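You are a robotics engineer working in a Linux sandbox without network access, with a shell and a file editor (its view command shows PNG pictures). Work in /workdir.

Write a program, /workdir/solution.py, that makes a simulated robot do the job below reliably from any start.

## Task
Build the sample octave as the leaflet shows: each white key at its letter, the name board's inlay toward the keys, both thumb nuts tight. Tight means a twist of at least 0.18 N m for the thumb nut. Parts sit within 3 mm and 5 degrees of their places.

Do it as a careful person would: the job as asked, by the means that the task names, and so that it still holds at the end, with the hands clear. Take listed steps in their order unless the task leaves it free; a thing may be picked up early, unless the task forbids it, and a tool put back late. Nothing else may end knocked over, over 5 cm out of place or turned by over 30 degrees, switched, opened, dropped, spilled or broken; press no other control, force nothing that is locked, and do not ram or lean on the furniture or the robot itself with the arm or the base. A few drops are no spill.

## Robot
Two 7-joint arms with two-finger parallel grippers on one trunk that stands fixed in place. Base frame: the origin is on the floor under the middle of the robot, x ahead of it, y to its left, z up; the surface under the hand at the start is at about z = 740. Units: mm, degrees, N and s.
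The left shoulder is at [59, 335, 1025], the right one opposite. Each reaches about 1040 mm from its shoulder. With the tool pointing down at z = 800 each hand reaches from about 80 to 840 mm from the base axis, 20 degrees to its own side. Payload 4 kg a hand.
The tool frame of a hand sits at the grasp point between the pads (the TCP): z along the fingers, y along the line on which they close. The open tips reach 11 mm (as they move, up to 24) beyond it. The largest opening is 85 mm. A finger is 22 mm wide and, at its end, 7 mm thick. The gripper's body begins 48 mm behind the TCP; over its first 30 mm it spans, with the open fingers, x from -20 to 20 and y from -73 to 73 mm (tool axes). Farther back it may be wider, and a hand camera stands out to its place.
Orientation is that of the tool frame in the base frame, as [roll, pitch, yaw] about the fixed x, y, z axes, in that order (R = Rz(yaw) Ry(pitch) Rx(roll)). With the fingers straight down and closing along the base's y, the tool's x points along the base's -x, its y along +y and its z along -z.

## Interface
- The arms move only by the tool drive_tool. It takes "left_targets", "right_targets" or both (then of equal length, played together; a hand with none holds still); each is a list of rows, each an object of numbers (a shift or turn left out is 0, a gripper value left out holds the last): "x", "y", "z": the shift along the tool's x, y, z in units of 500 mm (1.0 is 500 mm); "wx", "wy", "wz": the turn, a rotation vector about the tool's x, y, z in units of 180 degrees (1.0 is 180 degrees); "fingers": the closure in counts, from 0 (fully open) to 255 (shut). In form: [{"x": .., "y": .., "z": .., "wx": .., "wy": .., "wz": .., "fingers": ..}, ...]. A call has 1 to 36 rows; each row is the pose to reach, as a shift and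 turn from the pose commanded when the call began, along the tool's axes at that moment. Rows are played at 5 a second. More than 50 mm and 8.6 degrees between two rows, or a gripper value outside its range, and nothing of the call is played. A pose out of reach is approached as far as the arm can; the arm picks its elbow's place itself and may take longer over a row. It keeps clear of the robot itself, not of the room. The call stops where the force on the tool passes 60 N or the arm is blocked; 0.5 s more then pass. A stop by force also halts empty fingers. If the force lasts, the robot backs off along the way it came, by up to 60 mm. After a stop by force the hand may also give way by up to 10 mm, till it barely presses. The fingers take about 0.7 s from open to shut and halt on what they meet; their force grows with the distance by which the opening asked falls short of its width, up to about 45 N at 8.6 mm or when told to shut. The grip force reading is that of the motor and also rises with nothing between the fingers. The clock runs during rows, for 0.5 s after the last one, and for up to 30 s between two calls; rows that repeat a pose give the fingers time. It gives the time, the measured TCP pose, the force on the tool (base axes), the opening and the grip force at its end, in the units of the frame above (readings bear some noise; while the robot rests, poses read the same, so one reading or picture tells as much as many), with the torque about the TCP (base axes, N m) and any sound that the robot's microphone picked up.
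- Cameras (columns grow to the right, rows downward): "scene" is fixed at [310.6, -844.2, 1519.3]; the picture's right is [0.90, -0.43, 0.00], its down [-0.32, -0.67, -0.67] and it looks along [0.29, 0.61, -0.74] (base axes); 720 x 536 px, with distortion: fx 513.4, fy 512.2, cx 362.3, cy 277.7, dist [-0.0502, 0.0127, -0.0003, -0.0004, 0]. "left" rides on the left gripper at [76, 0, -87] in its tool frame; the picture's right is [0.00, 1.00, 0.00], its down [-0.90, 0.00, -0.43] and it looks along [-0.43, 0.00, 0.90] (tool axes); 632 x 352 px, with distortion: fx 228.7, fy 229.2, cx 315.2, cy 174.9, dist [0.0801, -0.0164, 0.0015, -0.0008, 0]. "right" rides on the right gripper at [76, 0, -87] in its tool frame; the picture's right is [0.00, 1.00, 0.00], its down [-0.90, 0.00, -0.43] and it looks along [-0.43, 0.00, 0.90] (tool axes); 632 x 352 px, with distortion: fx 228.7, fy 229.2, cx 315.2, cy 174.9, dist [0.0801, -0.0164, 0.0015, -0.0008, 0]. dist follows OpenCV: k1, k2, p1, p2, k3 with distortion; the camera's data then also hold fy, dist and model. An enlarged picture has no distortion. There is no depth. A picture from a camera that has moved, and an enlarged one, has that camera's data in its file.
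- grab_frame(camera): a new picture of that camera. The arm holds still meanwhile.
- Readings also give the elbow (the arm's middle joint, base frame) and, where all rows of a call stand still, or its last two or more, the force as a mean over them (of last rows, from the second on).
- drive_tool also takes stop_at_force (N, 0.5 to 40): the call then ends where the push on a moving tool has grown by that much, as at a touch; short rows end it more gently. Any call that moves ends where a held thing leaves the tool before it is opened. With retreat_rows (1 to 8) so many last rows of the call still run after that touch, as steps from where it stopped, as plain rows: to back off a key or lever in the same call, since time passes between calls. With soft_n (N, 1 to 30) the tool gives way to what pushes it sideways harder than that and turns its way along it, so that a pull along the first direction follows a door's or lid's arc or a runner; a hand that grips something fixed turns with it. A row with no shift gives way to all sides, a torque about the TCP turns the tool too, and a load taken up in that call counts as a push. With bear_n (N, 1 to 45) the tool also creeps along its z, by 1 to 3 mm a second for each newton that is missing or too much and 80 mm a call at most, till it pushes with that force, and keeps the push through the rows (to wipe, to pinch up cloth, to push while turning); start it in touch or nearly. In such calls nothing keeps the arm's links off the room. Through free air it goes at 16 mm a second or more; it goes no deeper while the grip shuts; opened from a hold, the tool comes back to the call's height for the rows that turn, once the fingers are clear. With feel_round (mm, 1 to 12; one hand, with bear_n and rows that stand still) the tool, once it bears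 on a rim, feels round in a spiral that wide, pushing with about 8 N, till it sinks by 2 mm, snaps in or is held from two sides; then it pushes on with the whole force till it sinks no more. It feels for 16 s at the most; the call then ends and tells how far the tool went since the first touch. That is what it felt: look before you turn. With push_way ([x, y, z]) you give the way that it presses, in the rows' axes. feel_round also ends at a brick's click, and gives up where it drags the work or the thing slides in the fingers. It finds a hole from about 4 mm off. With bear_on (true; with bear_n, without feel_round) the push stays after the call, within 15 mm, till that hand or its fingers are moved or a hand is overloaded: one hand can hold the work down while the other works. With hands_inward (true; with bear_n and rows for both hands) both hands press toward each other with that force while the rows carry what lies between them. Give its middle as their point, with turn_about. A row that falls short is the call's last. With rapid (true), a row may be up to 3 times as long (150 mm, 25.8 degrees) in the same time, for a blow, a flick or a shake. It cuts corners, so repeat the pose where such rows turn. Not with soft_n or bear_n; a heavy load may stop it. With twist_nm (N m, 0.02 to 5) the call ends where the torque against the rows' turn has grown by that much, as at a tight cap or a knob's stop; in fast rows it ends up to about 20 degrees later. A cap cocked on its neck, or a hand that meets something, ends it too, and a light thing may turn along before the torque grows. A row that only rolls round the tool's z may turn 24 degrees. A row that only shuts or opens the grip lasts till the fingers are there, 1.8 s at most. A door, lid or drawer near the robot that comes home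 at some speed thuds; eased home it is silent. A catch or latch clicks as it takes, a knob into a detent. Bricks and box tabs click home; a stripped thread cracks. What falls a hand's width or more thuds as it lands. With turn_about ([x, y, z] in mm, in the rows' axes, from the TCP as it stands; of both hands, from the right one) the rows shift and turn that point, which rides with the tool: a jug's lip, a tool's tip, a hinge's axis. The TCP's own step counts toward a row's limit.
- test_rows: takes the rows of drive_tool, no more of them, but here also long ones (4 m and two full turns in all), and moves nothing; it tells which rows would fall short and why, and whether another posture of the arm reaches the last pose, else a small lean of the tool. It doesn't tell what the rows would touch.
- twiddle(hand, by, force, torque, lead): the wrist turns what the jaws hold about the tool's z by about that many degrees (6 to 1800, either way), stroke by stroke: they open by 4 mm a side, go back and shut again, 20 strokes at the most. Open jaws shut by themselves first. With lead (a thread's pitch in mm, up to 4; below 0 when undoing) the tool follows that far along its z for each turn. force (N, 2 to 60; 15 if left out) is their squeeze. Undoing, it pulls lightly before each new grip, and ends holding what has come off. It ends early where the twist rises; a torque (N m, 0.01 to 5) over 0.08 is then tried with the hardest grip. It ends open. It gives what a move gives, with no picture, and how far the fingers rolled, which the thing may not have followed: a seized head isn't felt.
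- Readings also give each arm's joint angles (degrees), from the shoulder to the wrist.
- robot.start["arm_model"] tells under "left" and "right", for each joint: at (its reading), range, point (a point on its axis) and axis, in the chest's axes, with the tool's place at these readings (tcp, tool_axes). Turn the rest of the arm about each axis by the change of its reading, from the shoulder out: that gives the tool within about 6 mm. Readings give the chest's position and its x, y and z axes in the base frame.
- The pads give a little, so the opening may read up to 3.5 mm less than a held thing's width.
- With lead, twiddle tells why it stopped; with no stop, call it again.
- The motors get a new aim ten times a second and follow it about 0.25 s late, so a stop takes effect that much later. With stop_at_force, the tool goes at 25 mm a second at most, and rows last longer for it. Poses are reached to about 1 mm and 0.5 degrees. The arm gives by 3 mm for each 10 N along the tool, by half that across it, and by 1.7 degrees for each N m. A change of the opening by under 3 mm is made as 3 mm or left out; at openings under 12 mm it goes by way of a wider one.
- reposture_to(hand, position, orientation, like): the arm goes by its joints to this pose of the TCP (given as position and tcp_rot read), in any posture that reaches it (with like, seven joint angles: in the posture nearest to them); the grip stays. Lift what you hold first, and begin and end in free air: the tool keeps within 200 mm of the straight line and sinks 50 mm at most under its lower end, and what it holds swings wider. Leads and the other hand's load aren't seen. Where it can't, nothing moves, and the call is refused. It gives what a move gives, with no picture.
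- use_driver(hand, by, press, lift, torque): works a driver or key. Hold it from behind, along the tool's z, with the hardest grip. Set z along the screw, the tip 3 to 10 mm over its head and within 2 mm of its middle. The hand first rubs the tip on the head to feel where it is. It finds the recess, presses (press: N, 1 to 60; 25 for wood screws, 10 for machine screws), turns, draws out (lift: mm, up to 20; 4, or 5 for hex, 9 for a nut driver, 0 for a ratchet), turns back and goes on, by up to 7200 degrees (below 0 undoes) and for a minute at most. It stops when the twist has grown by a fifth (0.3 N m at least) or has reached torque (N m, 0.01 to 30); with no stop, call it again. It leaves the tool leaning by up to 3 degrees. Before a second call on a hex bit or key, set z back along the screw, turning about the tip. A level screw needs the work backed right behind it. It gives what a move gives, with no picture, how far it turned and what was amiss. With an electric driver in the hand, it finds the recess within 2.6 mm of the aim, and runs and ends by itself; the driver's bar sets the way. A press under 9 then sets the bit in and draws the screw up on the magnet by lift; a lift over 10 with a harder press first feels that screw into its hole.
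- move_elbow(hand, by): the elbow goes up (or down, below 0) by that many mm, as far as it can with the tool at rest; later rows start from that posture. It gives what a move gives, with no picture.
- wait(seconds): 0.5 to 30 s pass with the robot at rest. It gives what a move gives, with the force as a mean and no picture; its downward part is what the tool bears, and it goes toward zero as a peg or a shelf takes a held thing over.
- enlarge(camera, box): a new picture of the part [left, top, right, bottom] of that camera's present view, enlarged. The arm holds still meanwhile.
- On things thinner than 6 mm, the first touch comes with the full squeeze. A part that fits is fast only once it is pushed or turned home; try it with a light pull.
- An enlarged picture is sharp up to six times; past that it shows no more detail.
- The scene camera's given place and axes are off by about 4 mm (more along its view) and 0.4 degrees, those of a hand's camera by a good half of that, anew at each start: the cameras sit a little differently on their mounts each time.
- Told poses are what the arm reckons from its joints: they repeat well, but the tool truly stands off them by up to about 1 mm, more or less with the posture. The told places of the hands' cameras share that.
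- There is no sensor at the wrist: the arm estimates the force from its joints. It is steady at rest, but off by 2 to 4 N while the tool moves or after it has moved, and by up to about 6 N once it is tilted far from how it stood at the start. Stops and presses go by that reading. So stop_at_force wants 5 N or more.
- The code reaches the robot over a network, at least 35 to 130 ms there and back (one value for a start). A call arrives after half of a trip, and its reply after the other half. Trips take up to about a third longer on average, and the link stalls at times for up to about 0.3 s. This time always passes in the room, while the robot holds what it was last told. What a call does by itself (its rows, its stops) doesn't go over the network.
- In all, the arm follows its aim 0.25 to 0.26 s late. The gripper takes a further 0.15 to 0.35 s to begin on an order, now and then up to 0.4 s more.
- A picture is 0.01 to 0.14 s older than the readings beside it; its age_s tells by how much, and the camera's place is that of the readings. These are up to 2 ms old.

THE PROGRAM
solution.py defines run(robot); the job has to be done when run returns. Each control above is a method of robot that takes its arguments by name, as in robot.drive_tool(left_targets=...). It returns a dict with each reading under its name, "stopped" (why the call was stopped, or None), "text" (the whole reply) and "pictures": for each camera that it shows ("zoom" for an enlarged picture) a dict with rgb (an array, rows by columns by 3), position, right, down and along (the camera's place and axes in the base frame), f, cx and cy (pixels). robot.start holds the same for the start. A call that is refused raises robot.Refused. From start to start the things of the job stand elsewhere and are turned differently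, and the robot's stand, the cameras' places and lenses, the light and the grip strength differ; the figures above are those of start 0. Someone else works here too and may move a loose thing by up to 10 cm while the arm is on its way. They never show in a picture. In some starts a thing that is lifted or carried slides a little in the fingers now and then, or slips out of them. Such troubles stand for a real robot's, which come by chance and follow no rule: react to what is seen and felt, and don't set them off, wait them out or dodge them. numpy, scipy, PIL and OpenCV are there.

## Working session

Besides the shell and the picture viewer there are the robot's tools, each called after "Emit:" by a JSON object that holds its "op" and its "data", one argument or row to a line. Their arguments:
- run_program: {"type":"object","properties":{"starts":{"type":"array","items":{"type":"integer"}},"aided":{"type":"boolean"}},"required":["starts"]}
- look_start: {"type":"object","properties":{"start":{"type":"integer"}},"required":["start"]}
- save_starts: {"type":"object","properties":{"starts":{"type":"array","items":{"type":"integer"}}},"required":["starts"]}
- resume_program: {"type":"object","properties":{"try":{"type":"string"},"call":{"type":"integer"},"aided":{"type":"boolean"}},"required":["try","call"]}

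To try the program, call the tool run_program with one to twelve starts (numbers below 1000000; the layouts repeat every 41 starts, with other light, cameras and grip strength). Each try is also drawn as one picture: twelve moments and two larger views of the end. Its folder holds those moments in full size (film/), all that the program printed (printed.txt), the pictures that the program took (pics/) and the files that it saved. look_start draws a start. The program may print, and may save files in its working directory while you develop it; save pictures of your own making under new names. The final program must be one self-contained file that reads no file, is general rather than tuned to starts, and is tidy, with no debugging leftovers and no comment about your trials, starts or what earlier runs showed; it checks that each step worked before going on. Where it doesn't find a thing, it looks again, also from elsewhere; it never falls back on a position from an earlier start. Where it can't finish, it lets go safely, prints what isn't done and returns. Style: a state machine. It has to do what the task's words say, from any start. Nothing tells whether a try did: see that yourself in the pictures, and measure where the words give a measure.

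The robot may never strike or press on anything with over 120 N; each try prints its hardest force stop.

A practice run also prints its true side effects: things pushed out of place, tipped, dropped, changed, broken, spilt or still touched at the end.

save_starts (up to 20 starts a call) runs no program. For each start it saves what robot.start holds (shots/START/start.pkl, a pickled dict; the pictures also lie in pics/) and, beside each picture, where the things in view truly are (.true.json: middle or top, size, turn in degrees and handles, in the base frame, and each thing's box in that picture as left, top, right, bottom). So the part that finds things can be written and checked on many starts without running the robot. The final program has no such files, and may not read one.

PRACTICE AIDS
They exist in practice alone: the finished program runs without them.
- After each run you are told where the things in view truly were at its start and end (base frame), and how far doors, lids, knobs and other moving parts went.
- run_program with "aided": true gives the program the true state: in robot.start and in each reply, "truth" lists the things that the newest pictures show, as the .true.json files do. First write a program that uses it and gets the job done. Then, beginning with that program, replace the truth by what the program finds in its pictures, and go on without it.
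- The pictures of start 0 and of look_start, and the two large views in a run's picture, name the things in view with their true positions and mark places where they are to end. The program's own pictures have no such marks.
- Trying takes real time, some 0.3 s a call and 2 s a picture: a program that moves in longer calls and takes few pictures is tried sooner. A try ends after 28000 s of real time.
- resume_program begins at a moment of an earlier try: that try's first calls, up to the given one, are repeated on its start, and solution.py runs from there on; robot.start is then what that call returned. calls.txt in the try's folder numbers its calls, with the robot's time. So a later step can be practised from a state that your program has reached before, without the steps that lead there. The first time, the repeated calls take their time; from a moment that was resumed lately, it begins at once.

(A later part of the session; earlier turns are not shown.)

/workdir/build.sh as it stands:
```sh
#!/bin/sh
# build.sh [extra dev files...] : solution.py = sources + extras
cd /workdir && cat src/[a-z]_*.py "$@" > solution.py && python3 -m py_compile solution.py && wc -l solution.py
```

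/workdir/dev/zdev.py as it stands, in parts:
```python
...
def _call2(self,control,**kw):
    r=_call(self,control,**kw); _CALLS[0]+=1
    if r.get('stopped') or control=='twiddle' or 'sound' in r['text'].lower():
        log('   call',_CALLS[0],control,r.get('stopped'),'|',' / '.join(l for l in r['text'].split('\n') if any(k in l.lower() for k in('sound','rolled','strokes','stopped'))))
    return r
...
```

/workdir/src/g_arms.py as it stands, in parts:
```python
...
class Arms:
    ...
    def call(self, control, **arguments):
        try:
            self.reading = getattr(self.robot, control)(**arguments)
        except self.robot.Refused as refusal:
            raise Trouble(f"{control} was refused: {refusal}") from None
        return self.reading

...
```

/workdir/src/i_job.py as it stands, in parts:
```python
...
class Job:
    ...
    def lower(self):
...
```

```bash
cd /workdir; cat src/d_vision.py src/f_bench.py
```

```text
# ------------------------------------------------------------------------------------ vision

class Camera:
    """What has been learnt of a hand camera: the error of its mount and its colour gain."""

    def __init__(self):
        self.mount = np.eye(4)
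        self.gain = np.ones(3)


class View:
    """A picture without distortion, with its camera's pose and the hand that shows in it."""

    def __init__(self, picture, camera, hand):
        self.image = cv2.GaussianBlur(np.asarray(picture["rgb"], np.float32), (0, 0), 0.7)
        self.camera, self.hand = camera, hand
        axes = np.array([picture["right"], picture["down"], picture["along"]], float).T
        self.told = pose(picture["position"], Rotation.from_matrix(axes).as_rotvec(degrees=True))
        self.focal = float(picture["f"])
        self.centre = np.array([picture["cx"], picture["cy"]], float)

    @property
    def pose(self):
        return self.told @ self.camera.mount

    def project(self, points):
        local = moved(inverse(self.pose), points)
        return self.centre + self.focal * local[..., :2] / np.maximum(local[..., 2:], 1e-3)

    def rays(self, pixels):
        local = np.concatenate([(pixels - self.centre) / self.focal, np.ones((len(pixels), 1))], 1)
        return unit(local @ self.pose[:3, :3].T)

    def shows(self, pixels, border=3):
        return ((pixels > border) & (pixels < np.array(self.image.shape[1::-1]) - 1 - border)).all(-1)

    def colours(self, pixels):
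        """The colours, freed of the camera's cast, at an array of rows by columns of pixels."""
        spots = np.clip(pixels, -9, 9999).astype(np.float32)
        found = cv2.remap(self.image, spots, None, cv2.INTER_LINEAR, borderMode=cv2.BORDER_REPLICATE)
        return found / self.camera.gain.astype(np.float32)

    def cast(self, bodies, rays):
        """For each ray the distance to what it should meet, its paint and its colour."""
        origin = self.pose[:3, 3]
        distance = (TABLE - origin[2]) / np.minimum(rays[:, 2], -1e-6)
        paint, facing = np.full(len(rays), PAINTS.index("table")), np.ones(len(rays))
        for body in (*bodies, self.hand):
            axes = body.pose[:3, :3]
            far, its_paint, normal = body.shape.cast(moved(inverse(body.pose), origin), rays @ axes)
            nearer = far < distance
            distance[nearer], paint[nearer] = far[nearer], its_paint[nearer]
            facing[nearer] = normal[nearer] @ axes[2]
        shade = 0.4 + 0.6 * np.clip(facing, 0, 1)
        return distance, paint, np.array(list(COLOURS.values()))[paint] * shade[:, None]


class Outline:
    """The stations of a body's edges that a view should show, and the colour step across each."""

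    def __init__(self, body, view, scene):
        self.body, self.view = body, view
        stations, eye = body.shape.stations, view.pose[:3, 3]
        sight = moved(inverse(body.pose), eye) - stations[:, 0]
        front = np.einsum("nfk,nk->nf", stations[:, 2:], sight) > 0
        crease = (stations[:, 2] * stations[:, 3]).sum(1) < 0.7
        usable = (front[:, 0] != front[:, 1]) | (front.all(1) & crease)
        self.index = np.flatnonzero(usable & view.shows(view.project(moved(body.pose, stations[:, 0])), 5))
        points, pixels, across = self.locate()
        rays = view.rays(np.vstack([pixels, pixels - 1.2 * across, pixels + 1.2 * across]))
        others = [other for other in scene if other is not body]
        distance, paint, colour = (np.split(values, 3) for values in view.cast([body, *others], rays))
        step = colour[2] - colour[1]
        keep = ((distance[0] > np.linalg.norm(points - eye, axis=1) - 0.7)
                & (paint[1] > 0) & (paint[2] > 0) & (np.linalg.norm(step, axis=1) > 50))
        self.index, self.step = self.index[keep], step[keep]

    def locate(self):
        """The stations in the room and in the picture, and the direction across each edge."""
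        stations = self.body.shape.stations[self.index]
        points = moved(self.body.pose, stations[:, 0])
        pixels = self.view.project(points)
        along = unit(self.view.project(moved(self.body.pose, stations[:, 0] + 0.1 * stations[:, 1])) - pixels)
        return points, pixels, along[:, ::-1] * (1, -1)

    def match(self, radius):
        """How far across each edge the picture shows its step, in pixels, and how surely."""
        _, pixels, across = self.locate()
        shifts = np.arange(-radius - 1.5, radius + 1.6, 0.5)
        line = pixels[:, None] + shifts[:, None] * across[:, None]
        along = across[:, None, ::-1] * (1, -1)
        profile = sum(self.view.colours(line + k * along) for k in (-1, 0, 1)) / 3
        level = np.einsum("nsk,nk->ns", profile, self.step) / (self.step ** 2).sum(1)[:, None]
        rise = level[:, 4:] - level[:, :-4]
        before, here, after, shifts = rise[:, :-2], rise[:, 1:-1], rise[:, 2:], shifts[3:-3]
        peaks = np.where((here >= before) & (here > after), np.clip(here, 0, 0.7), 0)
        best = (np.arange(len(pixels)), (peaks * np.exp(-(shifts / radius) ** 2)).argmax(1))
        bend = np.minimum(before[best] - 2 * here[best] + after[best], -1e-6)
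        offset = shifts[best[1]] + np.clip(0.25 * (before[best] - after[best]) / bend, -0.25, 0.25)
        return offset, np.clip(peaks[best] / 0.25 - 0.4, 0, 1)

    def support(self, poses, margin):
        """For each of many poses of the body, the sum of the steps shown at its stations."""
        every = slice(None, None, 1 + len(self.index) // 250)
        across, step = self.locate()[2][every], self.step[every]
        stations = self.body.shape.stations[self.index[every], 0]
        pixels = self.view.project(stations @ poses[:, :3, :3].transpose(0, 2, 1) + poses[:, None, :3, 3])
        change = self.view.colours(pixels + margin * across) - self.view.colours(pixels - margin * across)
        level = np.einsum("pnk,nk->pn", change, step) / (step ** 2).sum(1)
        return np.clip(level, -0.2, 0.6).sum(1) * every.step

    def slopes(self, frame):
        """How the stations move across their edges with a small motion in the axes of `frame`."""
        points, _, across = self.locate()
        camera = self.view.pose
        local = moved(inverse(camera), points)
        inward = -(across * local[:, :2]).sum(1, keepdims=True) / local[:, 2:]
        gradient = np.hstack([across, inward]) * self.view.focal / local[:, 2:]
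        gradient = gradient @ camera[:3, :3].T @ frame[:3, :3]
        return np.hstack([gradient, np.radians(np.cross(moved(inverse(frame), points), gradient))])


def outlines(bodies, views, scene):
    found = (Outline(body, view, scene) for body in bodies for view in views)
    return [outline for outline in found if len(outline.index) > 3]


def sweep(body, views, scene, ranges, pivot=(0, 0, 0)):
    """Moves the body to the pose of a grid that shows best. Ranges: (extent, step) by freedom."""
    seen = outlines([body], views, scene)
    if not seen:
        return
    axes = [np.arange(-extent, extent + step / 2, step) for extent, step in
            (ranges.get(freedom, (0, 1)) for freedom in range(6))]
    grid = np.array(list(itertools.product(*axes)), float)
    motions = np.tile(np.eye(4), (len(grid), 1, 1))
    motions[:, :3, :3] = Rotation.from_rotvec(grid[:, 3:], degrees=True).as_matrix()
    motions[:, :3, 3] = grid[:, :3] + pivot - motions[:, :3, :3] @ np.asarray(pivot, float)
    poses = body.pose @ motions
    body.pose = poses[sum(outline.support(poses, 2.5) for outline in seen).argmax()]


def fit(bodies, views, scene, slack, radii=(5, 3, 2, 2), pivot=(0, 0, 0), cameras=()):
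    """Fits the poses of bodies, and the mounts of `cameras`, to the edges in the views.

    `slack` tells how far a pose may be expected to change along and about the body's own axes.
    Returns the share of the expected edges that show, lengthwise or crosswise, whichever is less.
    """
    owners = [*bodies, *cameras]
    stiffness = 1 / np.concatenate([slack] * len(bodies) + [(3, 3, 3, 0.3, 0.3, 0.3)] * len(cameras)) ** 2
    change, hinge = np.zeros(len(stiffness)), pose(pivot)
    for number, radius in enumerate(radii):
        if number % 2 == 0:
            seen = outlines(bodies, views, scene)
        if not seen:
            return 0.0
        rows, offsets, trust = [], [], []
        for outline in seen:
            slopes = np.zeros((len(outline.index), len(owners), 6))
            slopes[:, owners.index(outline.body)] = outline.slopes(outline.body.pose @ hinge)
            if outline.view.camera in cameras:
                slopes[:, owners.index(outline.view.camera)] = -outline.slopes(outline.view.pose)
            offset, sure = outline.match(radius)
            rows.append(slopes.reshape(len(slopes), -1))
            offsets.append(offset)
            trust.append(sure)
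        rows, offsets, trust = np.vstack(rows), np.concatenate(offsets), np.concatenate(trust)
        step = np.zeros(len(change))
        for scale in (radius, radius / 2, radius / 3, radius / 3):
            weight = trust / (1 + ((offsets - rows @ step) / scale) ** 2)
            step = np.linalg.solve(rows.T @ (weight[:, None] * rows) + np.diag(stiffness),
                                   rows.T @ (weight * offsets) - stiffness * change)
        change += step
        for owner, motion in zip(owners, step.reshape(-1, 2, 3)):
            if owner in cameras:
                owner.mount = owner.mount @ pose(*motion)
            else:
                owner.pose = owner.pose @ hinge @ pose(*motion) @ inverse(hinge)
    shown = trust * (abs(offsets - rows @ step) < 1.4)
    lengthwise = np.concatenate([abs(one.body.shape.stations[one.index, 1, 0]) > 0.7 for one in seen])
    return float(min(shown.mean(), *((shown[part].sum() + 2) / (part.sum() + 2) for part in (lengthwise, ~lengthwise))))


def preference(this, that, points, views, scene):
    """Votes, at these points in the room, for one body (above 0) or for another in its stead."""
    votes = 0.0
    for view in views:
        pixels = view.project(points)
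        pixels = pixels[view.shows(pixels)]
        if len(pixels):
            (_, paint, one), (_, _, other) = (view.cast([body, *scene], view.rays(pixels)) for body in (this, that))
            contrast = ((one - other) ** 2).sum(1)
            level = ((view.colours(pixels[None])[0] - other) * (one - other)).sum(1) / (contrast + 1)
            votes += (np.clip(level, 0, 1) - 0.5)[(contrast > 40 ** 2) & (paint > 0)].sum()
    return votes


# ------------------------------------------------------------------------------------- bench

class Bench:
    """What is known of the table: the frame with all that is built on it, and the loose things."""

    def __init__(self):
        self.frame = Part("frame", FRAME, frame_shape(), [])
        self.to_do = kit()
        self.built = []
        self.stand = None
        self.leaflets = []
        self.chart = None
        self.room = None

    def loose(self):
        return [part for part in self.to_do if part.pose is not None]

    def bodies(self, *without):
        known = [self.frame, *self.loose(), self.stand, *self.leaflets]
        return [body for body in known if body is not None and body not in without]

    def boxes(self, *without):
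        return np.vstack([body.boxes() for body in self.bodies(*without)])

    def has_room(self, body):
        """Whether the table lies under all of the body, free of unknown things."""
        low, high = body.shape.low.min(0), body.shape.high.max(0)
        x, y = np.meshgrid(np.linspace(low[0], high[0], 9), np.linspace(low[1], high[1], 3))
        cells = self.chart.cells(moved(body.pose, np.stack([x, y, 0 * x], -1))[..., :2])
        return bool(self.room[cells[..., 0], cells[..., 1]].all())

    def build_on(self, part, seat):
        self.to_do.remove(part)
        self.built.append((part, seat))
        self.frame.shape = joined(self.frame.shape, part.shape, seat)

    def find_frame(self, views):
        self.chart = Chart(views)
        found = self.chart.find(self.frame.shape, 1, [])
        self.frame.pose = found[0].pose if found else None
        return bool(found)

    def find_parts(self, views):
        """Finds anew all that is still to be built in; what doesn't show is left without a pose."""
        self.chart, self.stand = Chart(views), None
        self.chart.take(self.frame)
        for part in self.to_do:
            part.pose = None
        self.leaflets = []
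        for kind in (NATURAL, SHARP, RAIL, BLOCK, SLIP, BOARD, NUT):
            parts = [part for part in self.to_do if part.kind is kind]
            if parts:
                {NATURAL: self.find_naturals, BLOCK: self.find_blocks,
                 BOARD: self.find_board}.get(kind, self.find_alike)(parts)
        self.leaflets = self.chart.leaflets()
        self.room = self.chart.room()

    def find_alike(self, parts):
        for part, body in zip(parts, self.chart.find(parts[0].shape, len(parts), self.bodies())):
            part.pose = body.pose

    def find_naturals(self, parts):
        found = self.chart.find(natural_shape(), len(parts), self.bodies())
        columns = [LETTERS.index(part.name[-1]) for part in parts]
        scores = np.array([letter_scores(body, self.chart.views)[columns] for body in found])
        for row, column in zip(*linear_sum_assignment(-scores.reshape(len(found), len(parts)))):
            parts[column].pose = found[row].pose

    def find_blocks(self, parts):
        """The blocks differ only in the side of their grooves."""
        found = self.chart.find(parts[0].shape, len(parts), self.bodies(), either_way=True)
        mouths = [(x, y, z) for x in (68, 70, 72) for y in (-16, -14, 14, 16) for z in (80, 83, 86)]
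        scores = np.zeros((len(found), len(parts)))
        for (row, body), (column, part) in itertools.product(enumerate(found), enumerate(parts)):
            side = np.sign(part.seats[0][1, 3])
            scene = self.bodies() + [other for other in found if other is not body]
            scores[row, column] = preference(Body(part.shape, body.pose), Body(block_shape(side), body.pose),
                                             moved(body.pose, mouths), self.chart.views, scene)
            scores[row, column] += 2 * side * np.sign(moved(inverse(self.frame.pose), body.pose[:3, 3])[1])
        for row, column in zip(*linear_sum_assignment(-scores)):
            parts[column].pose = found[row].pose

    def find_board(self, parts):
        """The name board stands in its stand or on the table; its inlay tells its front."""
        board, stand = parts[0], stand_shape()
        for body in self.chart.find(joined(stand, board.shape, upright(0, 0, STAND_FLOOR)), 1, self.bodies()):
            self.stand, board.pose = Body(stand, body.pose), raised(body.pose, STAND_FLOOR)
        if board.pose is None:
            self.find_alike(parts)
        if board.pose is not None and self.inlay_votes(board, self.chart.views) < 0:
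            board.pose = board.pose @ upright(0, 0, 0, 180)

    def inlay_votes(self, board, views):
        faces = [(x, y, z) for x in (-3, 0, 3) for y in (-3.9, 3.9) for z in (22, 23.5, 25)]
        return preference(board, Body(board.shape, board.pose @ upright(0, 0, 0, 180)),
                          moved(board.pose, faces), views, self.bodies(board))
```

```bash
cd /workdir; cat src/e_chart.py; cat dev/kit.py; ls runs | tail -5
```

```text
# ----------------------------------------------------------------------------------- finding

ON_TABLE = (5, 5, 0.01, 0.001, 0.001, 2)
LEAST_RATING = 0.2
LEAFLET_LEAN = 20


def tint(colours):
    """Colours as two hues and a brightness, on scales that suit the changes of the light."""
    red, green, blue = np.moveaxis(np.log(np.asarray(colours, np.float32) + 12), -1, 0)
    return np.stack([(red - green) / 0.085, (blue - green) / 0.13, (red + green + blue) / 0.8], -1)


def paint_shares(view):
    """For each paint, how likely each pixel is to show it."""
    samples = [(paint, COLOURS[paint]) for paint in ("table", "white", "wood", "black", "brass", "brown", "felt")]
    samples += [("table", (60, 80, 65)), ("black", (18, 20, 18)), ("black", (24, 37, 30)),
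                ("black", (40, 38, 26)), ("black", (85, 85, 88)), ("black", (140, 140, 148)),
                ("brass", (255, 240, 120)), ("brass", (150, 105, 25)), ("brown", (65, 42, 32)),
                ("hole", (85, 76, 50))]
    tints = tint(view.image / view.camera.gain)
    likely = dict.fromkeys(PAINTS, 0)
    for paint, colour in samples:
        likely[paint] = np.maximum(likely[paint], np.exp(-0.5 * ((tints - tint(colour)) ** 2).sum(-1)))
    total = sum(likely.values()) + 0.01
    return {paint: np.float32(value / total) for paint, value in likely.items()}


def colour_gain(views):
    """The cast of a camera, from the green of the table in its views."""
    pixels = np.vstack([view.image[::4, ::4].reshape(-1, 3) for view in views])
    green = pixels[(pixels[:, 1] > 1.08 * pixels[:, [0, 2]].max(1)) & (pixels[:, 1] > 40)]
    return np.median(green, 0) / COLOURS["table"] if len(green) > 500 else np.ones(3)


@lru_cache(maxsize=None)
def stencil(shape):
    """Points on a shape's top with their paint and height, and points on the table round it."""
    low, high = shape.low.min(0), shape.high.max(0)
    spots = np.random.default_rng(0).uniform(low - 8, high + 8, (4000, 3)) * (1, 1, 0)
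    eye = np.array([0, 0, 1e5])
    distance, paint, _ = shape.cast(eye, unit(spots - eye))
    outside = np.maximum(shape.low[:, :2] - spots[:, None, :2], spots[:, None, :2] - shape.high[:, :2]).max(2).min(1)
    groups = [[("table", 0, spot) for spot in spots[(outside > 3) & (outside < 8) & half, :2][:100]]
              for half in (spots[:, 1] > 0, spots[:, 1] < 0)]
    for index in np.unique(paint[paint > 0]):
        on = np.flatnonzero(paint == index)
        if len(on) > 0.06 * np.count_nonzero(paint):
            groups.append([(PAINTS[index], 8 * round((eye[2] - distance[k]) / 8), spots[k, :2]) for k in on[:200]])
    return groups


class Chart:
    """The table seen from above, pieced together from views, in square cells."""

    CELL = 2.0
    CORNER = np.array([0.0, -1100.0])
    SIZE = (650, 1100)

    def __init__(self, views):
        self.views, self.shares, self.weights, self.layers = views, [], [], {}
        for view in views:
            rows, columns = view.image.shape[:2]
            pixels = np.stack(np.meshgrid(np.arange(2, columns, 4.0), np.arange(2, rows, 4.0)), -1)
            rays = view.rays(pixels.reshape(-1, 2))
            weight = np.maximum(-rays[:, 2], 0) ** 10 * (view.cast([], rays)[1] > 0)
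            weight = cv2.erode(np.float32(weight).reshape(pixels.shape[:2]), np.ones((5, 5)))
            self.weights.append(cv2.resize(weight, (columns, rows)))
            self.shares.append(paint_shares(view))
        self.taken = np.zeros(self.SIZE, np.uint8)

    def cells(self, points):
        return np.clip(np.rint((points - self.CORNER) / self.CELL).astype(int), 0, np.array(self.SIZE) - 1)

    def layer(self, paint, height):
        """How surely each cell shows that paint at that height; the table counts if any view shows it."""
        if (paint, height) not in self.layers:
            shown, weights = [], []
            for view, shares, weight in zip(self.views, self.shares, self.weights):
                plane = np.array([[0, self.CELL, self.CORNER[0]], [self.CELL, 0, self.CORNER[1]],
                                  [0, 0, TABLE + height], [0, 0, 1]])
                lens = np.array([[view.focal, 0, view.centre[0]], [0, view.focal, view.centre[1]], [0, 0, 1]])
                warp = lens @ inverse(view.pose)[:3] @ plane
                for image, results in ((shares[paint], shown), (weight, weights)):
                    results.append(cv2.warpPerspective(image, warp, self.SIZE[::-1],
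                                                       flags=cv2.INTER_LINEAR | cv2.WARP_INVERSE_MAP))
            shown, weights = np.array(shown), np.array(weights)
            if paint == "table":
                self.layers[paint, height] = (shown * (weights > 1e-4)).max(0)
            else:
                self.layers[paint, height] = (shown * weights).sum(0) / (weights.sum(0) + 1e-6)
        return self.layers[paint, height]

    def take(self, body):
        """Marks the cells under a known body, so that nothing else is found there."""
        for solid in body.shape.solids:
            corners = self.cells(moved(body.pose, np.vstack([solid.lower, solid.upper]))[:, :2])
            cv2.fillConvexPoly(self.taken, cv2.convexHull(np.int32(corners[:, ::-1])), 1)

    def scores(self, shape, spots, yaw, count):
        """How well the shape, turned by yaw, fits at each of the spots, by `count` points of each kind."""
        axes, start = upright(0, 0, 0, yaw)[:2, :2], self.cells(spots) @ (self.SIZE[1], 1)
        bare, free, means = self.layer("table", 0).ravel(), 1 - self.taken.ravel(), []
        for group in stencil(shape):
            total = 0
            for paint, height, point in group[:count]:
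                cell = start + np.rint(axes @ point / self.CELL).astype(int) @ (self.SIZE[1], 1)
                value = self.layer(paint, height).take(cell, mode="clip")
                vacant = free.take(cell, mode="clip")
                if paint == "table":
                    value = np.maximum(value, 0.6 * (1 - vacant))
                else:
                    value = (0.2 + 0.8 * value) * (1 - bare.take(cell, mode="clip")) * vacant
                total = total + value
            means.append(total / len(group[:count]))
        means = [np.sqrt(means[0] * means[1]), *means[2:]]
        return np.prod(means, 0) ** (1 / len(means))

    def candidates(self, shape, count):
        """The best few places for an upright shape, as (score, pose), no two on the same spot."""
        size = shape.high.max(0) - shape.low.min(0)
        stride = int(np.clip(size[1] / 12, 2, 4))
        paint, height, centre = min((point for group in stencil(shape)[2:] for point in group),
                                    key=lambda point: np.linalg.norm(point[2]))
        likely = cv2.dilate(self.layer(paint, height), np.ones((3, 3))) * (1 - self.taken)
        spots = np.argwhere(likely[::stride, ::stride] > 0.25) * stride * self.CELL + self.CORNER
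        if not len(spots):
            return []
        step = 360 / round(size[0] / 2) if size[0] > 1.2 * size[1] else 360
        yaws = np.arange(0, 360, step)
        rough = np.array([self.scores(shape, spots, yaw, 16) for yaw in yaws])
        best, found = rough.max(0), []
        while len(found) < count and best.max() > 0.2:
            spot, yaw = spots[best.argmax()], yaws[rough[:, best.argmax()].argmax()]
            axes = upright(0, 0, 0, yaw)[:2, :2]
            around = np.mgrid[-size[0] / 8 - 2:size[0] / 8 + 3:2, -4:5:2].reshape(2, -1).T @ axes.T + spot
            turns = yaw + np.array([0, -0.5, 0.5, -1, 1]) * min(step, 4)
            fine = np.array([self.scores(shape, around, turn, 200) for turn in turns])
            turn, place = np.unravel_index(fine.argmax(), fine.shape)
            cell = self.cells(around[place]) * self.CELL + self.CORNER
            found.append((float(fine.max()), upright(*cell, TABLE, turns[turn])))
            best[(abs((spots - spot) @ axes) < size[:2] / 2 + (0, 6)).all(1)] = 0
        return sorted(found, key=lambda item: -item[0])

    def find(self, shape, count, scene, either_way=False):
        """Up to `count` bodies of this shape that stand on the table, the best shown first."""
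        rated = []
        for score, place in self.candidates(shape, count + 3):
            trials = [Body(shape, place @ upright(0, 0, 0, yaw)) for yaw in (0, 180)[:1 + either_way]]
            shown = [settle(body, self.views, scene, 12) for body in trials]
            rated.append((score * max(shown), trials[int(np.argmax(shown))]))
        found = []
        for rating, body in sorted(rated, key=lambda item: -item[0]):
            if rating > LEAST_RATING and len(found) < count and all(
                    clearance(body.boxes(), other.boxes()) > -3 for other in found):
                found.append(body)
                self.take(body)
        return found

    def room(self):
        """The cells of the table that bear nothing but known bodies and lie well off its edges."""
        known = cv2.dilate(self.taken, np.ones((13, 13), np.uint8))
        clear = cv2.medianBlur(np.uint8(self.layer("table", 0) > 0.5) | known, 5)
        return cv2.erode(clear, np.ones((13, 13), np.uint8))

    def leaflets(self):
        """A tall box for each large white sheet that stands on the table."""
        white = (self.layer("white", 0) + self.layer("black", 0) > 0.5) & (self.layer("table", 0) < 0.5)
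        white = cv2.morphologyEx(np.uint8(white) & (1 - self.taken), cv2.MORPH_CLOSE, np.ones((5, 5)))
        count, labels = cv2.connectedComponents(cv2.morphologyEx(white, cv2.MORPH_OPEN, np.ones((21, 21))))
        found = []
        for label in range(1, count):
            if self.layer("white", 0)[labels == label].mean() > 0.4:
                cells = np.argwhere(labels == label)
                (x, y), size, yaw = cv2.minAreaRect(np.float32(cells * self.CELL + self.CORNER))
                length, width = np.array(size) / 2 - LEAFLET_LEAN
                found.append(Body(Shape([box(-length, length, -width, width, 0, 300, "unknown")]),
                                  upright(x, y, TABLE, yaw)))
        return found


def settle(body, views, scene, extent):
    """Fits a body that stands on the table within `extent` of its pose; returns how well it shows."""
    sweep(body, views, scene, {0: (extent, 2), 1: (min(extent, 6), 2), 5: (2, 1)})
    return fit([body], views, scene, ON_TABLE)


ROUND_BACK = [(2, 4), (-0.8, 4.1), (-3, 2.8), (-3.8, 0), (-3, -2.8), (-0.8, -4.1), (2, -4)]
STROKES = {
    "A": [[(-3.8, -4.6), (0, 4.3), (3.8, -4.6)], [(-2.5, -1.9), (2.5, -1.9)]],
    "B": [[(-3.4, 0.2), (1.5, 0.2), (3.3, 2.2), (1.8, 4.2), (-3.4, 4.2), (-3.4, -4.2), (2, -4.2),
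           (3.7, -2), (1.5, 0.2)]],
    "C": [[(3.6, 2.4), *ROUND_BACK, (3.6, -2.4)]],
    "D": [[(-3.4, 4.2), (1, 4.1), (3.1, 2.5), (3.7, 0), (3.1, -2.5), (1, -4.1), (-3.4, -4.2), (-3.4, 4.2)]],
    "E": [[(3.8, 4.5), (-3.3, 4.5), (-3.3, -4.5), (3.8, -4.5)], [(-3.3, 0), (3.4, 0)]],
    "F": [[(3.8, 5), (-3.2, 5), (-3.2, -5.4)], [(-3.2, -0.3), (3.6, -0.3)]],
    "G": [[(3.4, 2.6), *ROUND_BACK, (3.7, -2.8), (3.7, -0.4), (0.6, -0.4)]],
}


def letter_scores(key, views):
    """How much the letter on a white key, and the side that its head stands out to, suit each name."""

    def patches(middle, half_length, half_width):
        """The brightness of the key's top, four samples a mm, from the two best views."""
        x, y = np.meshgrid(np.arange(half_length, -half_length, -0.25),
                           np.arange(half_width, -half_width, -0.25), indexing="ij")
        points, centre = moved(key.pose, np.dstack([x, y, 0 * x]) + middle), moved(key.pose, middle)
        clear = [view for view in views if view.shows(view.project(centre), 12)
                 and view.cast([], unit(centre - view.pose[:3, 3])[None])[1][0] > 0]
        clear.sort(key=lambda view: np.linalg.norm(view.pose[:2, 3] - centre[:2]))
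        return [view.colours(view.project(points)).mean(2) for view in clear[:2]]

    letters, heads = patches((57, 0, 24.2), 11, 6), patches((-152, 0, 25.7), 15, 22)
    scores = np.zeros(len(LETTERS))
    for index, letter in enumerate(LETTERS):
        glyph = np.ones((56, 38), np.float32)
        cv2.polylines(glyph, [np.int32(np.array(line) * (4, -4) + (19, 28)) for line in STROKES[letter]], False, 0, 6)
        glyph = cv2.GaussianBlur(glyph, (0, 0), 2.5)
        scores[index] += max((cv2.matchTemplate(patch, glyph, cv2.TM_CCOEFF_NORMED).max() for patch in letters),
                             default=0)
        head = abs(np.arange(22, -22, -0.25) - head_offset(letter)) < 11.2
        scores[index] += max((np.corrcoef(patch.mean(0), head)[0, 1] for patch in heads), default=0)
    return scores
"""offline helpers: loads the sources into this namespace"""
import sys,glob,pickle,json,time,os
for _f in sorted(glob.glob('/workdir/src/[a-z]_*.py')): exec(compile(open(_f).read(),_f,'exec'))
np.set_printoptions(precision=2,suppress=True,linewidth=170)
CAM_T=np.eye(4); CAM_T[:3,:3]=Rotation.from_matrix(np.array([[0,1,0],[-.902,0,-.431],[-.431,0,.902]]).T).as_matrix(); CAM_T[:3,3]=(76,0,-87)
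def oldview(path,cams,opening=85):
    p=pickle.load(open(path,'rb'))
    if 'dist' in p:
        K=np.array([[p['f'],0,p['cx']],[0,p['fy'],p['cy']],[0,0,1]]); K2=K.copy(); K2[1,1]=p['f']
        p['rgb']=cv2.undistort(p['rgb'],K,np.array(p['dist']),None,K2)
    v=View(p,cams[p['hand']],None); v.hand=Body(hand_shape(opening),v.told@inverse(CAM_T)); v.name=os.path.basename(path)[:-4]; v.rgb=p['rgb']
    return v
def draw(v,bodies,scene,sc=2,radius=2):
    im=cv2.resize(v.rgb[:,:,::-1],None,fx=sc,fy=sc,interpolation=cv2.INTER_CUBIC)
    for o in outlines(bodies,[v],scene):
        off,sure=o.match(radius)
        for u,a,s in zip(o.locate()[1],off,sure):
            c=(255,0,255) if s>.5 and abs(a)<1.3 else (255,255,0)
            cv2.circle(im,tuple(np.round(((u+.5)*sc-.5)*16).astype(int)),18,c,-1,cv2.LINE_AA,4)
    cv2.putText(im,v.name,(4,16),0,.6,(0,255,255),1)
    return im
def sheet(ims,cols,out='/tmp/m.png'):
    h=max(i.shape[0] for i in ims); w=max(i.shape[1] for i in ims); rows=-(-len(ims)//cols)
    M=np.zeros((rows*h,cols*w,3),np.uint8)
    for k,i in enumerate(ims): M[k//cols*h:k//cols*h+i.shape[0],k%cols*w:k%cols*w+i.shape[1]]=i
    cv2.imwrite(out,M)
def truth(s):
    out={}
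    for f in glob.glob(f'/workdir/shots/{s}/pics/*.true.json'):
        d=json.load(open(f)); d=d if isinstance(d,list) else d.get('things',d)
        for t in d: out[json.dumps({k:v for k,v in t.items() if 'box' not in k})]=t
    return list(out.values())
def xyyaw(T): return np.array([*T[:3,3],yaw_of(T)])
import inspect
def defaults(fn):
    d={k:p.default for k,p in inspect.signature(fn).parameters.items() if p.default is not inspect._empty}
    if fn.__name__ in('natural_shape','sharp_shape'):
        d={**{k:p.default for k,p in inspect.signature(key_stick).parameters.items() if p.default is not inspect._empty},**d}
    return d
def dimfit(items,views,scene,free,par,radii=(3,2,2,1.5),cams=(),jit=(.5,.5,.5,.05,.05,.05),slack=(3,3,.01,.001,.001,1),prior=2.):
    """items: (body, builder(par)->Shape); free: names in par. every view gets its own small pose error"""
    par=dict(par); x0=np.array([par[k] for k in free],float); nb,nv,nf=len(items),len(views),len(free)
    sig=np.concatenate([getattr(b,'slack',slack) for b,_ in items]+[jit]*nv+[(3,3,3,.3,.3,.3)]*len(cams)+[[prior]*nf]); st=1/sig**2; ch=np.zeros(len(st))
    for radius in radii:
        rows,offs,tr=[],[],[]
        for i,(b,mk) in enumerate(items):
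            b.shape=mk(par); D=[]
            for k in free:
                for e in(1e-3,-1e-3):
                    s=mk({**par,k:par[k]+e}).stations
                    if s.shape==b.shape.stations.shape: break
                D.append((s[:,0]-b.shape.stations[:,0])/e)
            for j,v in enumerate(views):
                o=Outline(b,v,scene)
                if len(o.index)<4: continue
                J=np.zeros((len(o.index),len(st))); S=o.slopes(b.pose); J[:,6*i:6*i+6]=S
                C=-o.slopes(v.pose); J[:,6*(nb+j):6*(nb+j)+6]=C
                if v.camera in cams: q=6*(nb+nv+cams.index(v.camera)); J[:,q:q+6]=C
                for q,d in enumerate(D): J[:,len(st)-nf+q]=(S[:,:3]*d[o.index]).sum(1)
                a,s=o.match(radius); rows.append(J);offs.append(a);tr.append(s)
        rows,offs,tr=np.vstack(rows),np.concatenate(offs),np.concatenate(tr); step=0*ch
        for sc in(radius,radius/2,radius/3,radius/3):
            w=tr/(1+((offs-rows@step)/sc)**2); H=rows.T@(w[:,None]*rows)+np.diag(st)
            step=np.linalg.solve(H,rows.T@(w*offs)-st*ch)
        ch+=step; m=step[:len(st)-nf].reshape(-1,2,3)
        for i,(b,_) in enumerate(items): b.pose=b.pose@pose(*m[i])
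        for j,v in enumerate(views): v.told=v.told@pose(*m[nb+j])
        for j,c in enumerate(cams): c.mount=c.mount@pose(*m[nb+nv+j])
        for q,k in enumerate(free): par[k]+=step[len(st)-nf+q]
    for b,mk in items: b.shape=mk(par)
    sd=np.sqrt(np.diag(np.linalg.inv(H)))[len(st)-nf:]*.5
    print('n',len(offs),'good',np.mean(tr*(abs(offs-rows@step)<1.3)).round(2),'med',np.median(abs(offs-rows@step)[tr>.5]).round(2))
    print('  '.join(f'{k}={par[k]:.2f}({s:.2f})' for k,s in zip(free,sd)))
    return par
009_start5
009_start8
009_start9
010_start0
011_start0
```

Emit:
{"op": "run_program", "data": {
  "starts": [0,3,5,16]
}}

```text
start 0: the program crashed; ended at 18 s after 4 calls; force stops 0; side effects: none; picture: runs/012_start0/film.png
truly, at the start (base frame, mm): sample key frame middle [608.0, -74.0, 783.0], turned -89.0 degrees; natural key middle [577.0, 200.0, 755.0], turned -88.0 degrees; sharp key middle [575.0, 135.0, 759.0], turned -92.0 degrees; natural key middle [556.0, -235.0, 755.0], turned -90.0 degrees; sharp key middle [661.0, -272.0, 759.0], turned -89.0 degrees; natural key middle [568.0, -473.0, 755.0], turned -89.0 degrees; natural key middle [648.0, -361.0, 755.0], turned -91.0 degrees; sharp key middle [666.0, 242.0, 759.0], turned -90.0 degrees; natural key middle [637.0, 88.0, 755.0], turned -88.0 degrees; sharp key middle [699.0, -404.0, 759.0], turned -89.0 degrees; natural key middle [644.0, 287.0, 755.0], turned -91.0 degrees; sharp key middle [666.0, 332.0, 759.0], turned -90.0 degrees; natural key middle [655.0, -321.0, 755.0], turned -90.0 degrees; bass key block middle [529.0, 388.0, 784.0], turned -80.0 degrees; treble key block middle [554.0, -525.0, 784.0], turned 90.0 degrees; key slip middle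 [661.0, 454.0, 757.0], turned -2.0 degrees
truly, at the end (base frame, mm): sample key frame middle [608.0, -74.0, 783.0], turned -89.0 degrees; natural key middle [577.0, 200.0, 755.0], turned -88.0 degrees; sharp key middle [575.0, 135.0, 759.0], turned -92.0 degrees; natural key middle [556.0, -235.0, 755.0], turned -90.0 degrees; sharp key middle [661.0, -272.0, 759.0], turned -89.0 degrees; natural key middle [568.0, -473.0, 755.0], turned -89.0 degrees; natural key middle [648.0, -361.0, 755.0], turned -91.0 degrees; sharp key middle [666.0, 242.0, 759.0], turned -90.0 degrees; natural key middle [637.0, 88.0, 755.0], turned -88.0 degrees; sharp key middle [699.0, -404.0, 759.0], turned -89.0 degrees; natural key middle [644.0, 287.0, 755.0], turned -91.0 degrees; sharp key middle [666.0, 332.0, 759.0], turned -90.0 degrees; natural key middle [655.0, -321.0, 755.0], turned -90.0 degrees; bass key block middle [529.0, 388.0, 784.0], turned -80.0 degrees; treble key block middle [554.0, -525.0, 784.0], turned 90.0 degrees; key slip middle [661.0, 454.0, 757.0], turned -2.0 degrees
Traceback (most recent call last):
  File "solution.py", line 1492, in run
    Job(robot).run()
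    ~~~~~~~~~~~~~~^^
  File "solution.py", line 1260, in run
    state = getattr(self, state.name.lower())()
  File "solution.py", line 1539, in g
    try: r=f(self)
           ~^^^^^^
  File "solution.py", line 1328, in survey
    views = self.look_over_table((0, -70, 70)[(self.surveys - 1) % 3])
  File "solution.py", line 1287, in look_over_table
    views += [self.arms.look(hand, FAR_VIEW) for hand in HANDS]
              ~~~~~~~~~~~~~~^^^^^^^^^^^^^^^^
  File "solution.py", line 1510, in _look2
    v=_look(self,hand,window); _N[0]+=1; v.name=f'v{_N[0]:03d}'
  File "solution.py", line 1032, in look
    return View(picture, self.cameras[hand], Body(hand_shape(round(self.opening(hand))), self.tool(hand)))
                                                                   ~~~~~~~~~~~~^^^^^^
  File "solution.py", line 984, in opening
    return float(self.reading[f"{hand}_width"])
                 ~~~~~~~~~~~~^^^^^^^^^^^^^^^^^
KeyError: 'left_width'

start 3: the program crashed; ended at 18 s after 4 calls; force stops 0; side effects: none; picture: runs/012_start3/film.png
truly, at the start (base frame, mm): sample key frame middle [704.0, -116.0, 783.0], turned -90.0 degrees; natural key middle [723.0, 137.0, 755.0], turned -90.0 degrees; sharp key middle [724.0, 94.0, 759.0], turned -89.0 degrees; natural key middle [701.0, -284.0, 755.0], turned -90.0 degrees; sharp key middle [684.0, -332.0, 759.0], turned -91.0 degrees; natural key middle [669.0, -511.0, 755.0], turned -91.0 degrees; natural key middle [678.0, -423.0, 755.0], turned -90.0 degrees; sharp key middle [631.0, 185.0, 759.0], turned -85.0 degrees; natural key middle [701.0, 51.0, 755.0], turned 92.0 degrees; sharp key middle [721.0, -472.0, 759.0], turned -89.0 degrees; natural key middle [698.0, 232.0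, 755.0], turned -90.0 degrees; sharp key middle [729.0, 273.0, 759.0], turned -88.0 degrees; natural key middle [681.0, -372.0, 755.0], turned -91.0 degrees; bass key block middle [593.0, 345.0, 784.0], turned -96.0 degrees; treble key block middle [567.0, -587.0, 784.0], turned -91.0 degrees; key slip middle [616.0, 406.0, 757.0], turned 4.0 degrees
truly, at the end (base frame, mm): sample key frame middle [704.0, -116.0, 783.0], turned -90.0 degrees; natural key middle [723.0, 137.0, 755.0], turned -90.0 degrees; sharp key middle [724.0, 94.0, 759.0], turned -89.0 degrees; natural key middle [701.0, -284.0, 755.0], turned -90.0 degrees; sharp key middle [684.0, -332.0, 759.0], turned -91.0 degrees; natural key middle [669.0, -511.0, 755.0], turned -91.0 degrees; natural key middle [678.0, -423.0, 755.0], turned -90.0 degrees; sharp key middle [631.0, 185.0, 759.0], turned -85.0 degrees; natural key middle [701.0, 51.0, 755.0], turned 92.0 degrees; sharp key middle [721.0, -472.0, 759.0], turned -89.0 degrees; natural key middle [698.0, 232.0, 755.0], turned -90.0 degrees; sharp key middle [729.0, 273.0, 759.0], turned -88.0 degrees; natural key middle [681.0, -372.0, 755.0], turned -91.0 degrees; bass key block middle [593.0, 345.0, 784.0], turned -96.0 degrees; treble key block middle [567.0, -587.0, 784.0], turned -91.0 degrees; key slip middle [616.0, 406.0, 757.0], turned 4.0 degrees
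Traceback (most recent call last):
  File "solution.py", line 1492, in run
    Job(robot).run()
    ~~~~~~~~~~~~~~^^
  File "solution.py", line 1260, in run
    state = getattr(self, state.name.lower())()
  File "solution.py", line 1539, in g
    try: r=f(self)
           ~^^^^^^
  File "solution.py", line 1328, in survey
    views = self.look_over_table((0, -70, 70)[(self.surveys - 1) % 3])
  File "solution.py", line 1287, in look_over_table
    views += [self.arms.look(hand, FAR_VIEW) for hand in HANDS]
              ~~~~~~~~~~~~~~^^^^^^^^^^^^^^^^
  File "solution.py", line 1510, in _look2
    v=_look(self,hand,window); _N[0]+=1; v.name=f'v{_N[0]:03d}'
  File "solution.py", line 1032, in look
    return View(picture, self.cameras[hand], Body(hand_shape(round(self.opening(hand))), self.tool(hand)))
                                                                   ~~~~~~~~~~~~^^^^^^
  File "solution.py", line 984, in opening
    return float(self.reading[f"{hand}_width"])
                 ~~~~~~~~~~~~^^^^^^^^^^^^^^^^^
KeyError: 'left_width'

start 5: the program crashed; ended at 18 s after 4 calls; force stops 0; side effects: none; picture: runs/012_start5/film.png
truly, at the start (base frame, mm): sample key frame middle [699.0, -110.0, 783.0], turned -90.0 degrees; natural key middle [700.0, 153.0, 755.0], turned -91.0 degrees; sharp key middle [716.0, 102.0, 759.0], turned -90.0 degrees; natural key middle [678.0, -274.0, 755.0], turned -90.0 degrees; sharp key middle [684.0, -316.0, 759.0], turned -90.0 degrees; natural key middle [690.0, -507.0, 755.0], turned -90.0 degrees; natural key middle [786.0, -430.0, 755.0], turned -89.0 degrees; sharp key middle [716.0, 192.0, 759.0], turned -90.0 degrees; natural key middle [679.0, 65.0, 755.0], turned -90.0 degrees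; sharp key middle [716.0, -467.0, 759.0], turned -90.0 degrees; natural key middle [787.0, 236.0, 755.0], turned 93.0 degrees; sharp key middle [667.0, 294.0, 759.0], turned -87.0 degrees; natural key middle [682.0, -369.0, 755.0], turned -89.0 degrees; bass key block middle [560.0, 349.0, 784.0], turned -93.0 degrees; treble key block middle [615.0, -566.0, 784.0], turned -85.0 degrees; key slip middle [554.0, 397.0, 757.0], turned 0.0 degrees
truly, at the end (base frame, mm): sample key frame middle [699.0, -110.0, 783.0], turned -90.0 degrees; natural key middle [700.0, 153.0, 755.0], turned -91.0 degrees; sharp key middle [716.0, 102.0, 759.0], turned -90.0 degrees; natural key middle [678.0, -274.0, 755.0], turned -90.0 degrees; sharp key middle [684.0, -316.0, 759.0], turned -90.0 degrees; natural key middle [690.0, -507.0, 755.0], turned -90.0 degrees; natural key middle [786.0, -430.0, 755.0], turned -89.0 degrees; sharp key middle [716.0, 192.0, 759.0], turned -90.0 degrees; natural key middle [679.0, 65.0, 755.0], turned -90.0 degrees; sharp key middle [716.0, -467.0, 759.0], turned -90.0 degrees; natural key middle [787.0, 236.0, 755.0], turned 93.0 degrees; sharp key middle [667.0, 294.0, 759.0], turned -87.0 degrees; natural key middle [682.0, -369.0, 755.0], turned -89.0 degrees; bass key block middle [560.0, 349.0, 784.0], turned -93.0 degrees; treble key block middle [615.0, -566.0, 784.0], turned -85.0 degrees; key slip middle [554.0, 397.0, 757.0], turned 0.0 degrees
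Traceback (most recent call last):
  File "solution.py", line 1492, in run
    Job(robot).run()
    ~~~~~~~~~~~~~~^^
  File "solution.py", line 1260, in run
    state = getattr(self, state.name.lower())()
  File "solution.py", line 1539, in g
    try: r=f(self)
           ~^^^^^^
  File "solution.py", line 1328, in survey
    views = self.look_over_table((0, -70, 70)[(self.surveys - 1) % 3])
  File "solution.py", line 1287, in look_over_table
    views += [self.arms.look(hand, FAR_VIEW) for hand in HANDS]
              ~~~~~~~~~~~~~~^^^^^^^^^^^^^^^^
  File "solution.py", line 1510, in _look2
    v=_look(self,hand,window); _N[0]+=1; v.name=f'v{_N[0]:03d}'
  File "solution.py", line 1032, in look
    return View(picture, self.cameras[hand], Body(hand_shape(round(self.opening(hand))), self.tool(hand)))
                                                                   ~~~~~~~~~~~~^^^^^^
  File "solution.py", line 984, in opening
    return float(self.reading[f"{hand}_width"])
                 ~~~~~~~~~~~~^^^^^^^^^^^^^^^^^
KeyError: 'left_width'

start 16: the program crashed; ended at 18 s after 4 calls; force stops 0; side effects: none; picture: runs/012_start16/film.png
truly, at the start (base frame, mm): sample key frame middle [681.0, 43.0, 783.0], turned -94.0 degrees; natural key middle [643.0, 295.0, 755.0], turned -90.0 degrees; sharp key middle [716.0, 252.0, 759.0], turned -90.0 degrees; natural key middle [700.0, -131.0, 755.0], turned -92.0 degrees; sharp key middle [735.0, -182.0, 759.0], turned -92.0 degrees; natural key middle [619.0, -367.0, 755.0], turned -91.0 degrees; natural key middle [681.0, -277.0, 755.0], turned -90.0 degrees; sharp key middle [715.0, 337.0, 759.0], turned -91.0 degrees; natural key middle [698.0, 215.0, 755.0], turned -92.0 degrees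; sharp key middle [685.0, -323.0, 759.0], turned -91.0 degrees; natural key middle [685.0, 382.0, 755.0], turned -90.0 degrees; sharp key middle [686.0, 425.0, 759.0], turned -93.0 degrees; natural key middle [702.0, -224.0, 755.0], turned -90.0 degrees; bass key block middle [576.0, 493.0, 784.0], turned -90.0 degrees; treble key block middle [612.0, -423.0, 784.0], turned -90.0 degrees; key slip middle [657.0, 548.0, 757.0], turned 2.0 degrees
truly, at the end (base frame, mm): sample key frame middle [681.0, 43.0, 783.0], turned -94.0 degrees; natural key middle [643.0, 295.0, 755.0], turned -90.0 degrees; sharp key middle [716.0, 252.0, 759.0], turned -90.0 degrees; natural key middle [700.0, -131.0, 755.0], turned -92.0 degrees; sharp key middle [735.0, -182.0, 759.0], turned -92.0 degrees; natural key middle [619.0, -367.0, 755.0], turned -91.0 degrees; natural key middle [681.0, -277.0, 755.0], turned -90.0 degrees; sharp key middle [715.0, 337.0, 759.0], turned -91.0 degrees; natural key middle [698.0, 215.0, 755.0], turned -92.0 degrees; sharp key middle [685.0, -323.0, 759.0], turned -91.0 degrees; natural key middle [685.0, 382.0, 755.0], turned -90.0 degrees; sharp key middle [686.0, 425.0, 759.0], turned -93.0 degrees; natural key middle [702.0, -224.0, 755.0], turned -90.0 degrees; bass key block middle [576.0, 493.0, 784.0], turned -90.0 degrees; treble key block middle [612.0, -423.0, 784.0], turned -90.0 degrees; key slip middle [657.0, 548.0, 757.0], turned 2.0 degrees
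Traceback (most recent call last):
  File "solution.py", line 1492, in run
    Job(robot).run()
    ~~~~~~~~~~~~~~^^
  File "solution.py", line 1260, in run
    state = getattr(self, state.name.lower())()
  File "solution.py", line 1539, in g
    try: r=f(self)
           ~^^^^^^
  File "solution.py", line 1328, in survey
    views = self.look_over_table((0, -70, 70)[(self.surveys - 1) % 3])
  File "solution.py", line 1287, in look_over_table
    views += [self.arms.look(hand, FAR_VIEW) for hand in HANDS]
              ~~~~~~~~~~~~~~^^^^^^^^^^^^^^^^
  File "solution.py", line 1510, in _look2
    v=_look(self,hand,window); _N[0]+=1; v.name=f'v{_N[0]:03d}'
  File "solution.py", line 1032, in look
    return View(picture, self.cameras[hand], Body(hand_shape(round(self.opening(hand))), self.tool(hand)))
                                                                   ~~~~~~~~~~~~^^^^^^
  File "solution.py", line 984, in opening
    return float(self.reading[f"{hand}_width"])
                 ~~~~~~~~~~~~^^^^^^^^^^^^^^^^^
KeyError: 'left_width'
```

```bash
cd /workdir; python3 - <<'E'
import re
p='src/g_arms.py'; s=open(p).read()
s=s.replace("""            self.reading = getattr(self.robot, control)(**arguments)
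""","""            self.reading = {**self.reading, **getattr(self.robot, control)(**arguments)}
""")
open(p,'w').write(s)
p='dev/zdev.py'; s=open(p).read()
s=s.replace("if r.get('stopped') or control=='twiddle' or 'sound' in r['text'].lower():","if control!='enlarge' and (r.get('stopped') or control=='twiddle' or 'sound' in r['text'].lower()):")
open(p,'w').write(s)
E
./build.sh dev/zdev.py; cat runs/012_start0/calls.txt | cut -c1-200
```

```text
1557 solution.py
1 7.8 s reposture_to
2 16.1 s reposture_to
3 18.3 s drive_tool
4 18.3 s enlarge
```

Emit:
{"op": "run_program", "data": {
  "starts": [0]
}}

```text
start 0: the program ran to its end; ended at 121 s after 60 calls; force stops 0; side effects: none; picture: runs/013_start0/film.png
truly, at the start (base frame, mm): sample key frame middle [608.0, -74.0, 783.0], turned -89.0 degrees; natural key middle [577.0, 200.0, 755.0], turned -88.0 degrees; sharp key middle [575.0, 135.0, 759.0], turned -92.0 degrees; natural key middle [556.0, -235.0, 755.0], turned -90.0 degrees; sharp key middle [661.0, -272.0, 759.0], turned -89.0 degrees; natural key middle [568.0, -473.0, 755.0], turned -89.0 degrees; natural key middle [648.0, -361.0, 755.0], turned -91.0 degrees; sharp key middle [666.0, 242.0, 759.0], turned -90.0 degrees; natural key middle [637.0, 88.0, 755.0], turned -88.0 degrees; sharp key middle [699.0, -404.0, 759.0], turned -89.0 degrees; natural key middle [644.0, 287.0, 755.0], turned -91.0 degrees; sharp key middle [666.0, 332.0, 759.0], turned -90.0 degrees; natural key middle [655.0, -321.0, 755.0], turned -90.0 degrees; bass key block middle [529.0, 388.0, 784.0], turned -80.0 degrees; treble key block middle [554.0, -525.0, 784.0], turned 90.0 degrees; key slip middle [661.0, 454.0, 757.0],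 turned -2.0 degrees
truly, at the end (base frame, mm): sample key frame middle [524.0, -72.0, 783.0], turned -88.0 degrees; natural key middle [577.0, 200.0, 755.0], turned -88.0 degrees; sharp key middle [575.0, 135.0, 759.0], turned -92.0 degrees; natural key middle [556.0, -235.0, 755.0], turned -90.0 degrees; sharp key middle [661.0, -272.0, 759.0], turned -89.0 degrees; natural key middle [568.0, -473.0, 755.0], turned -89.0 degrees; natural key middle [648.0, -361.0, 755.0], turned -91.0 degrees; sharp key middle [666.0, 242.0, 759.0], turned -90.0 degrees; natural key middle [637.0, 88.0, 755.0], turned -88.0 degrees; sharp key middle [699.0, -404.0, 759.0], turned -89.0 degrees; natural key middle [644.0, 287.0, 755.0], turned -91.0 degrees; sharp key middle [666.0, 332.0, 759.0], turned -90.0 degrees; natural key middle [655.0, -321.0, 755.0], turned -90.0 degrees; bass key block middle [529.0, 388.0, 784.0], turned -80.0 degrees; treble key block middle [554.0, -525.0, 784.0], turned 90.0 degrees; key slip middle [661.0, 454.0, 757.0], turned -2.0 degrees
draw: the left arm fell short
finish: the left arm fell short
Not done: key C, key D, key E, sharp 1, sharp 2, key F, key G, key A, key B, sharp 3, sharp 4, sharp 5, stop rail, left thumb nut, right thumb nut, bass key block, treble key block, key slip, name board
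```

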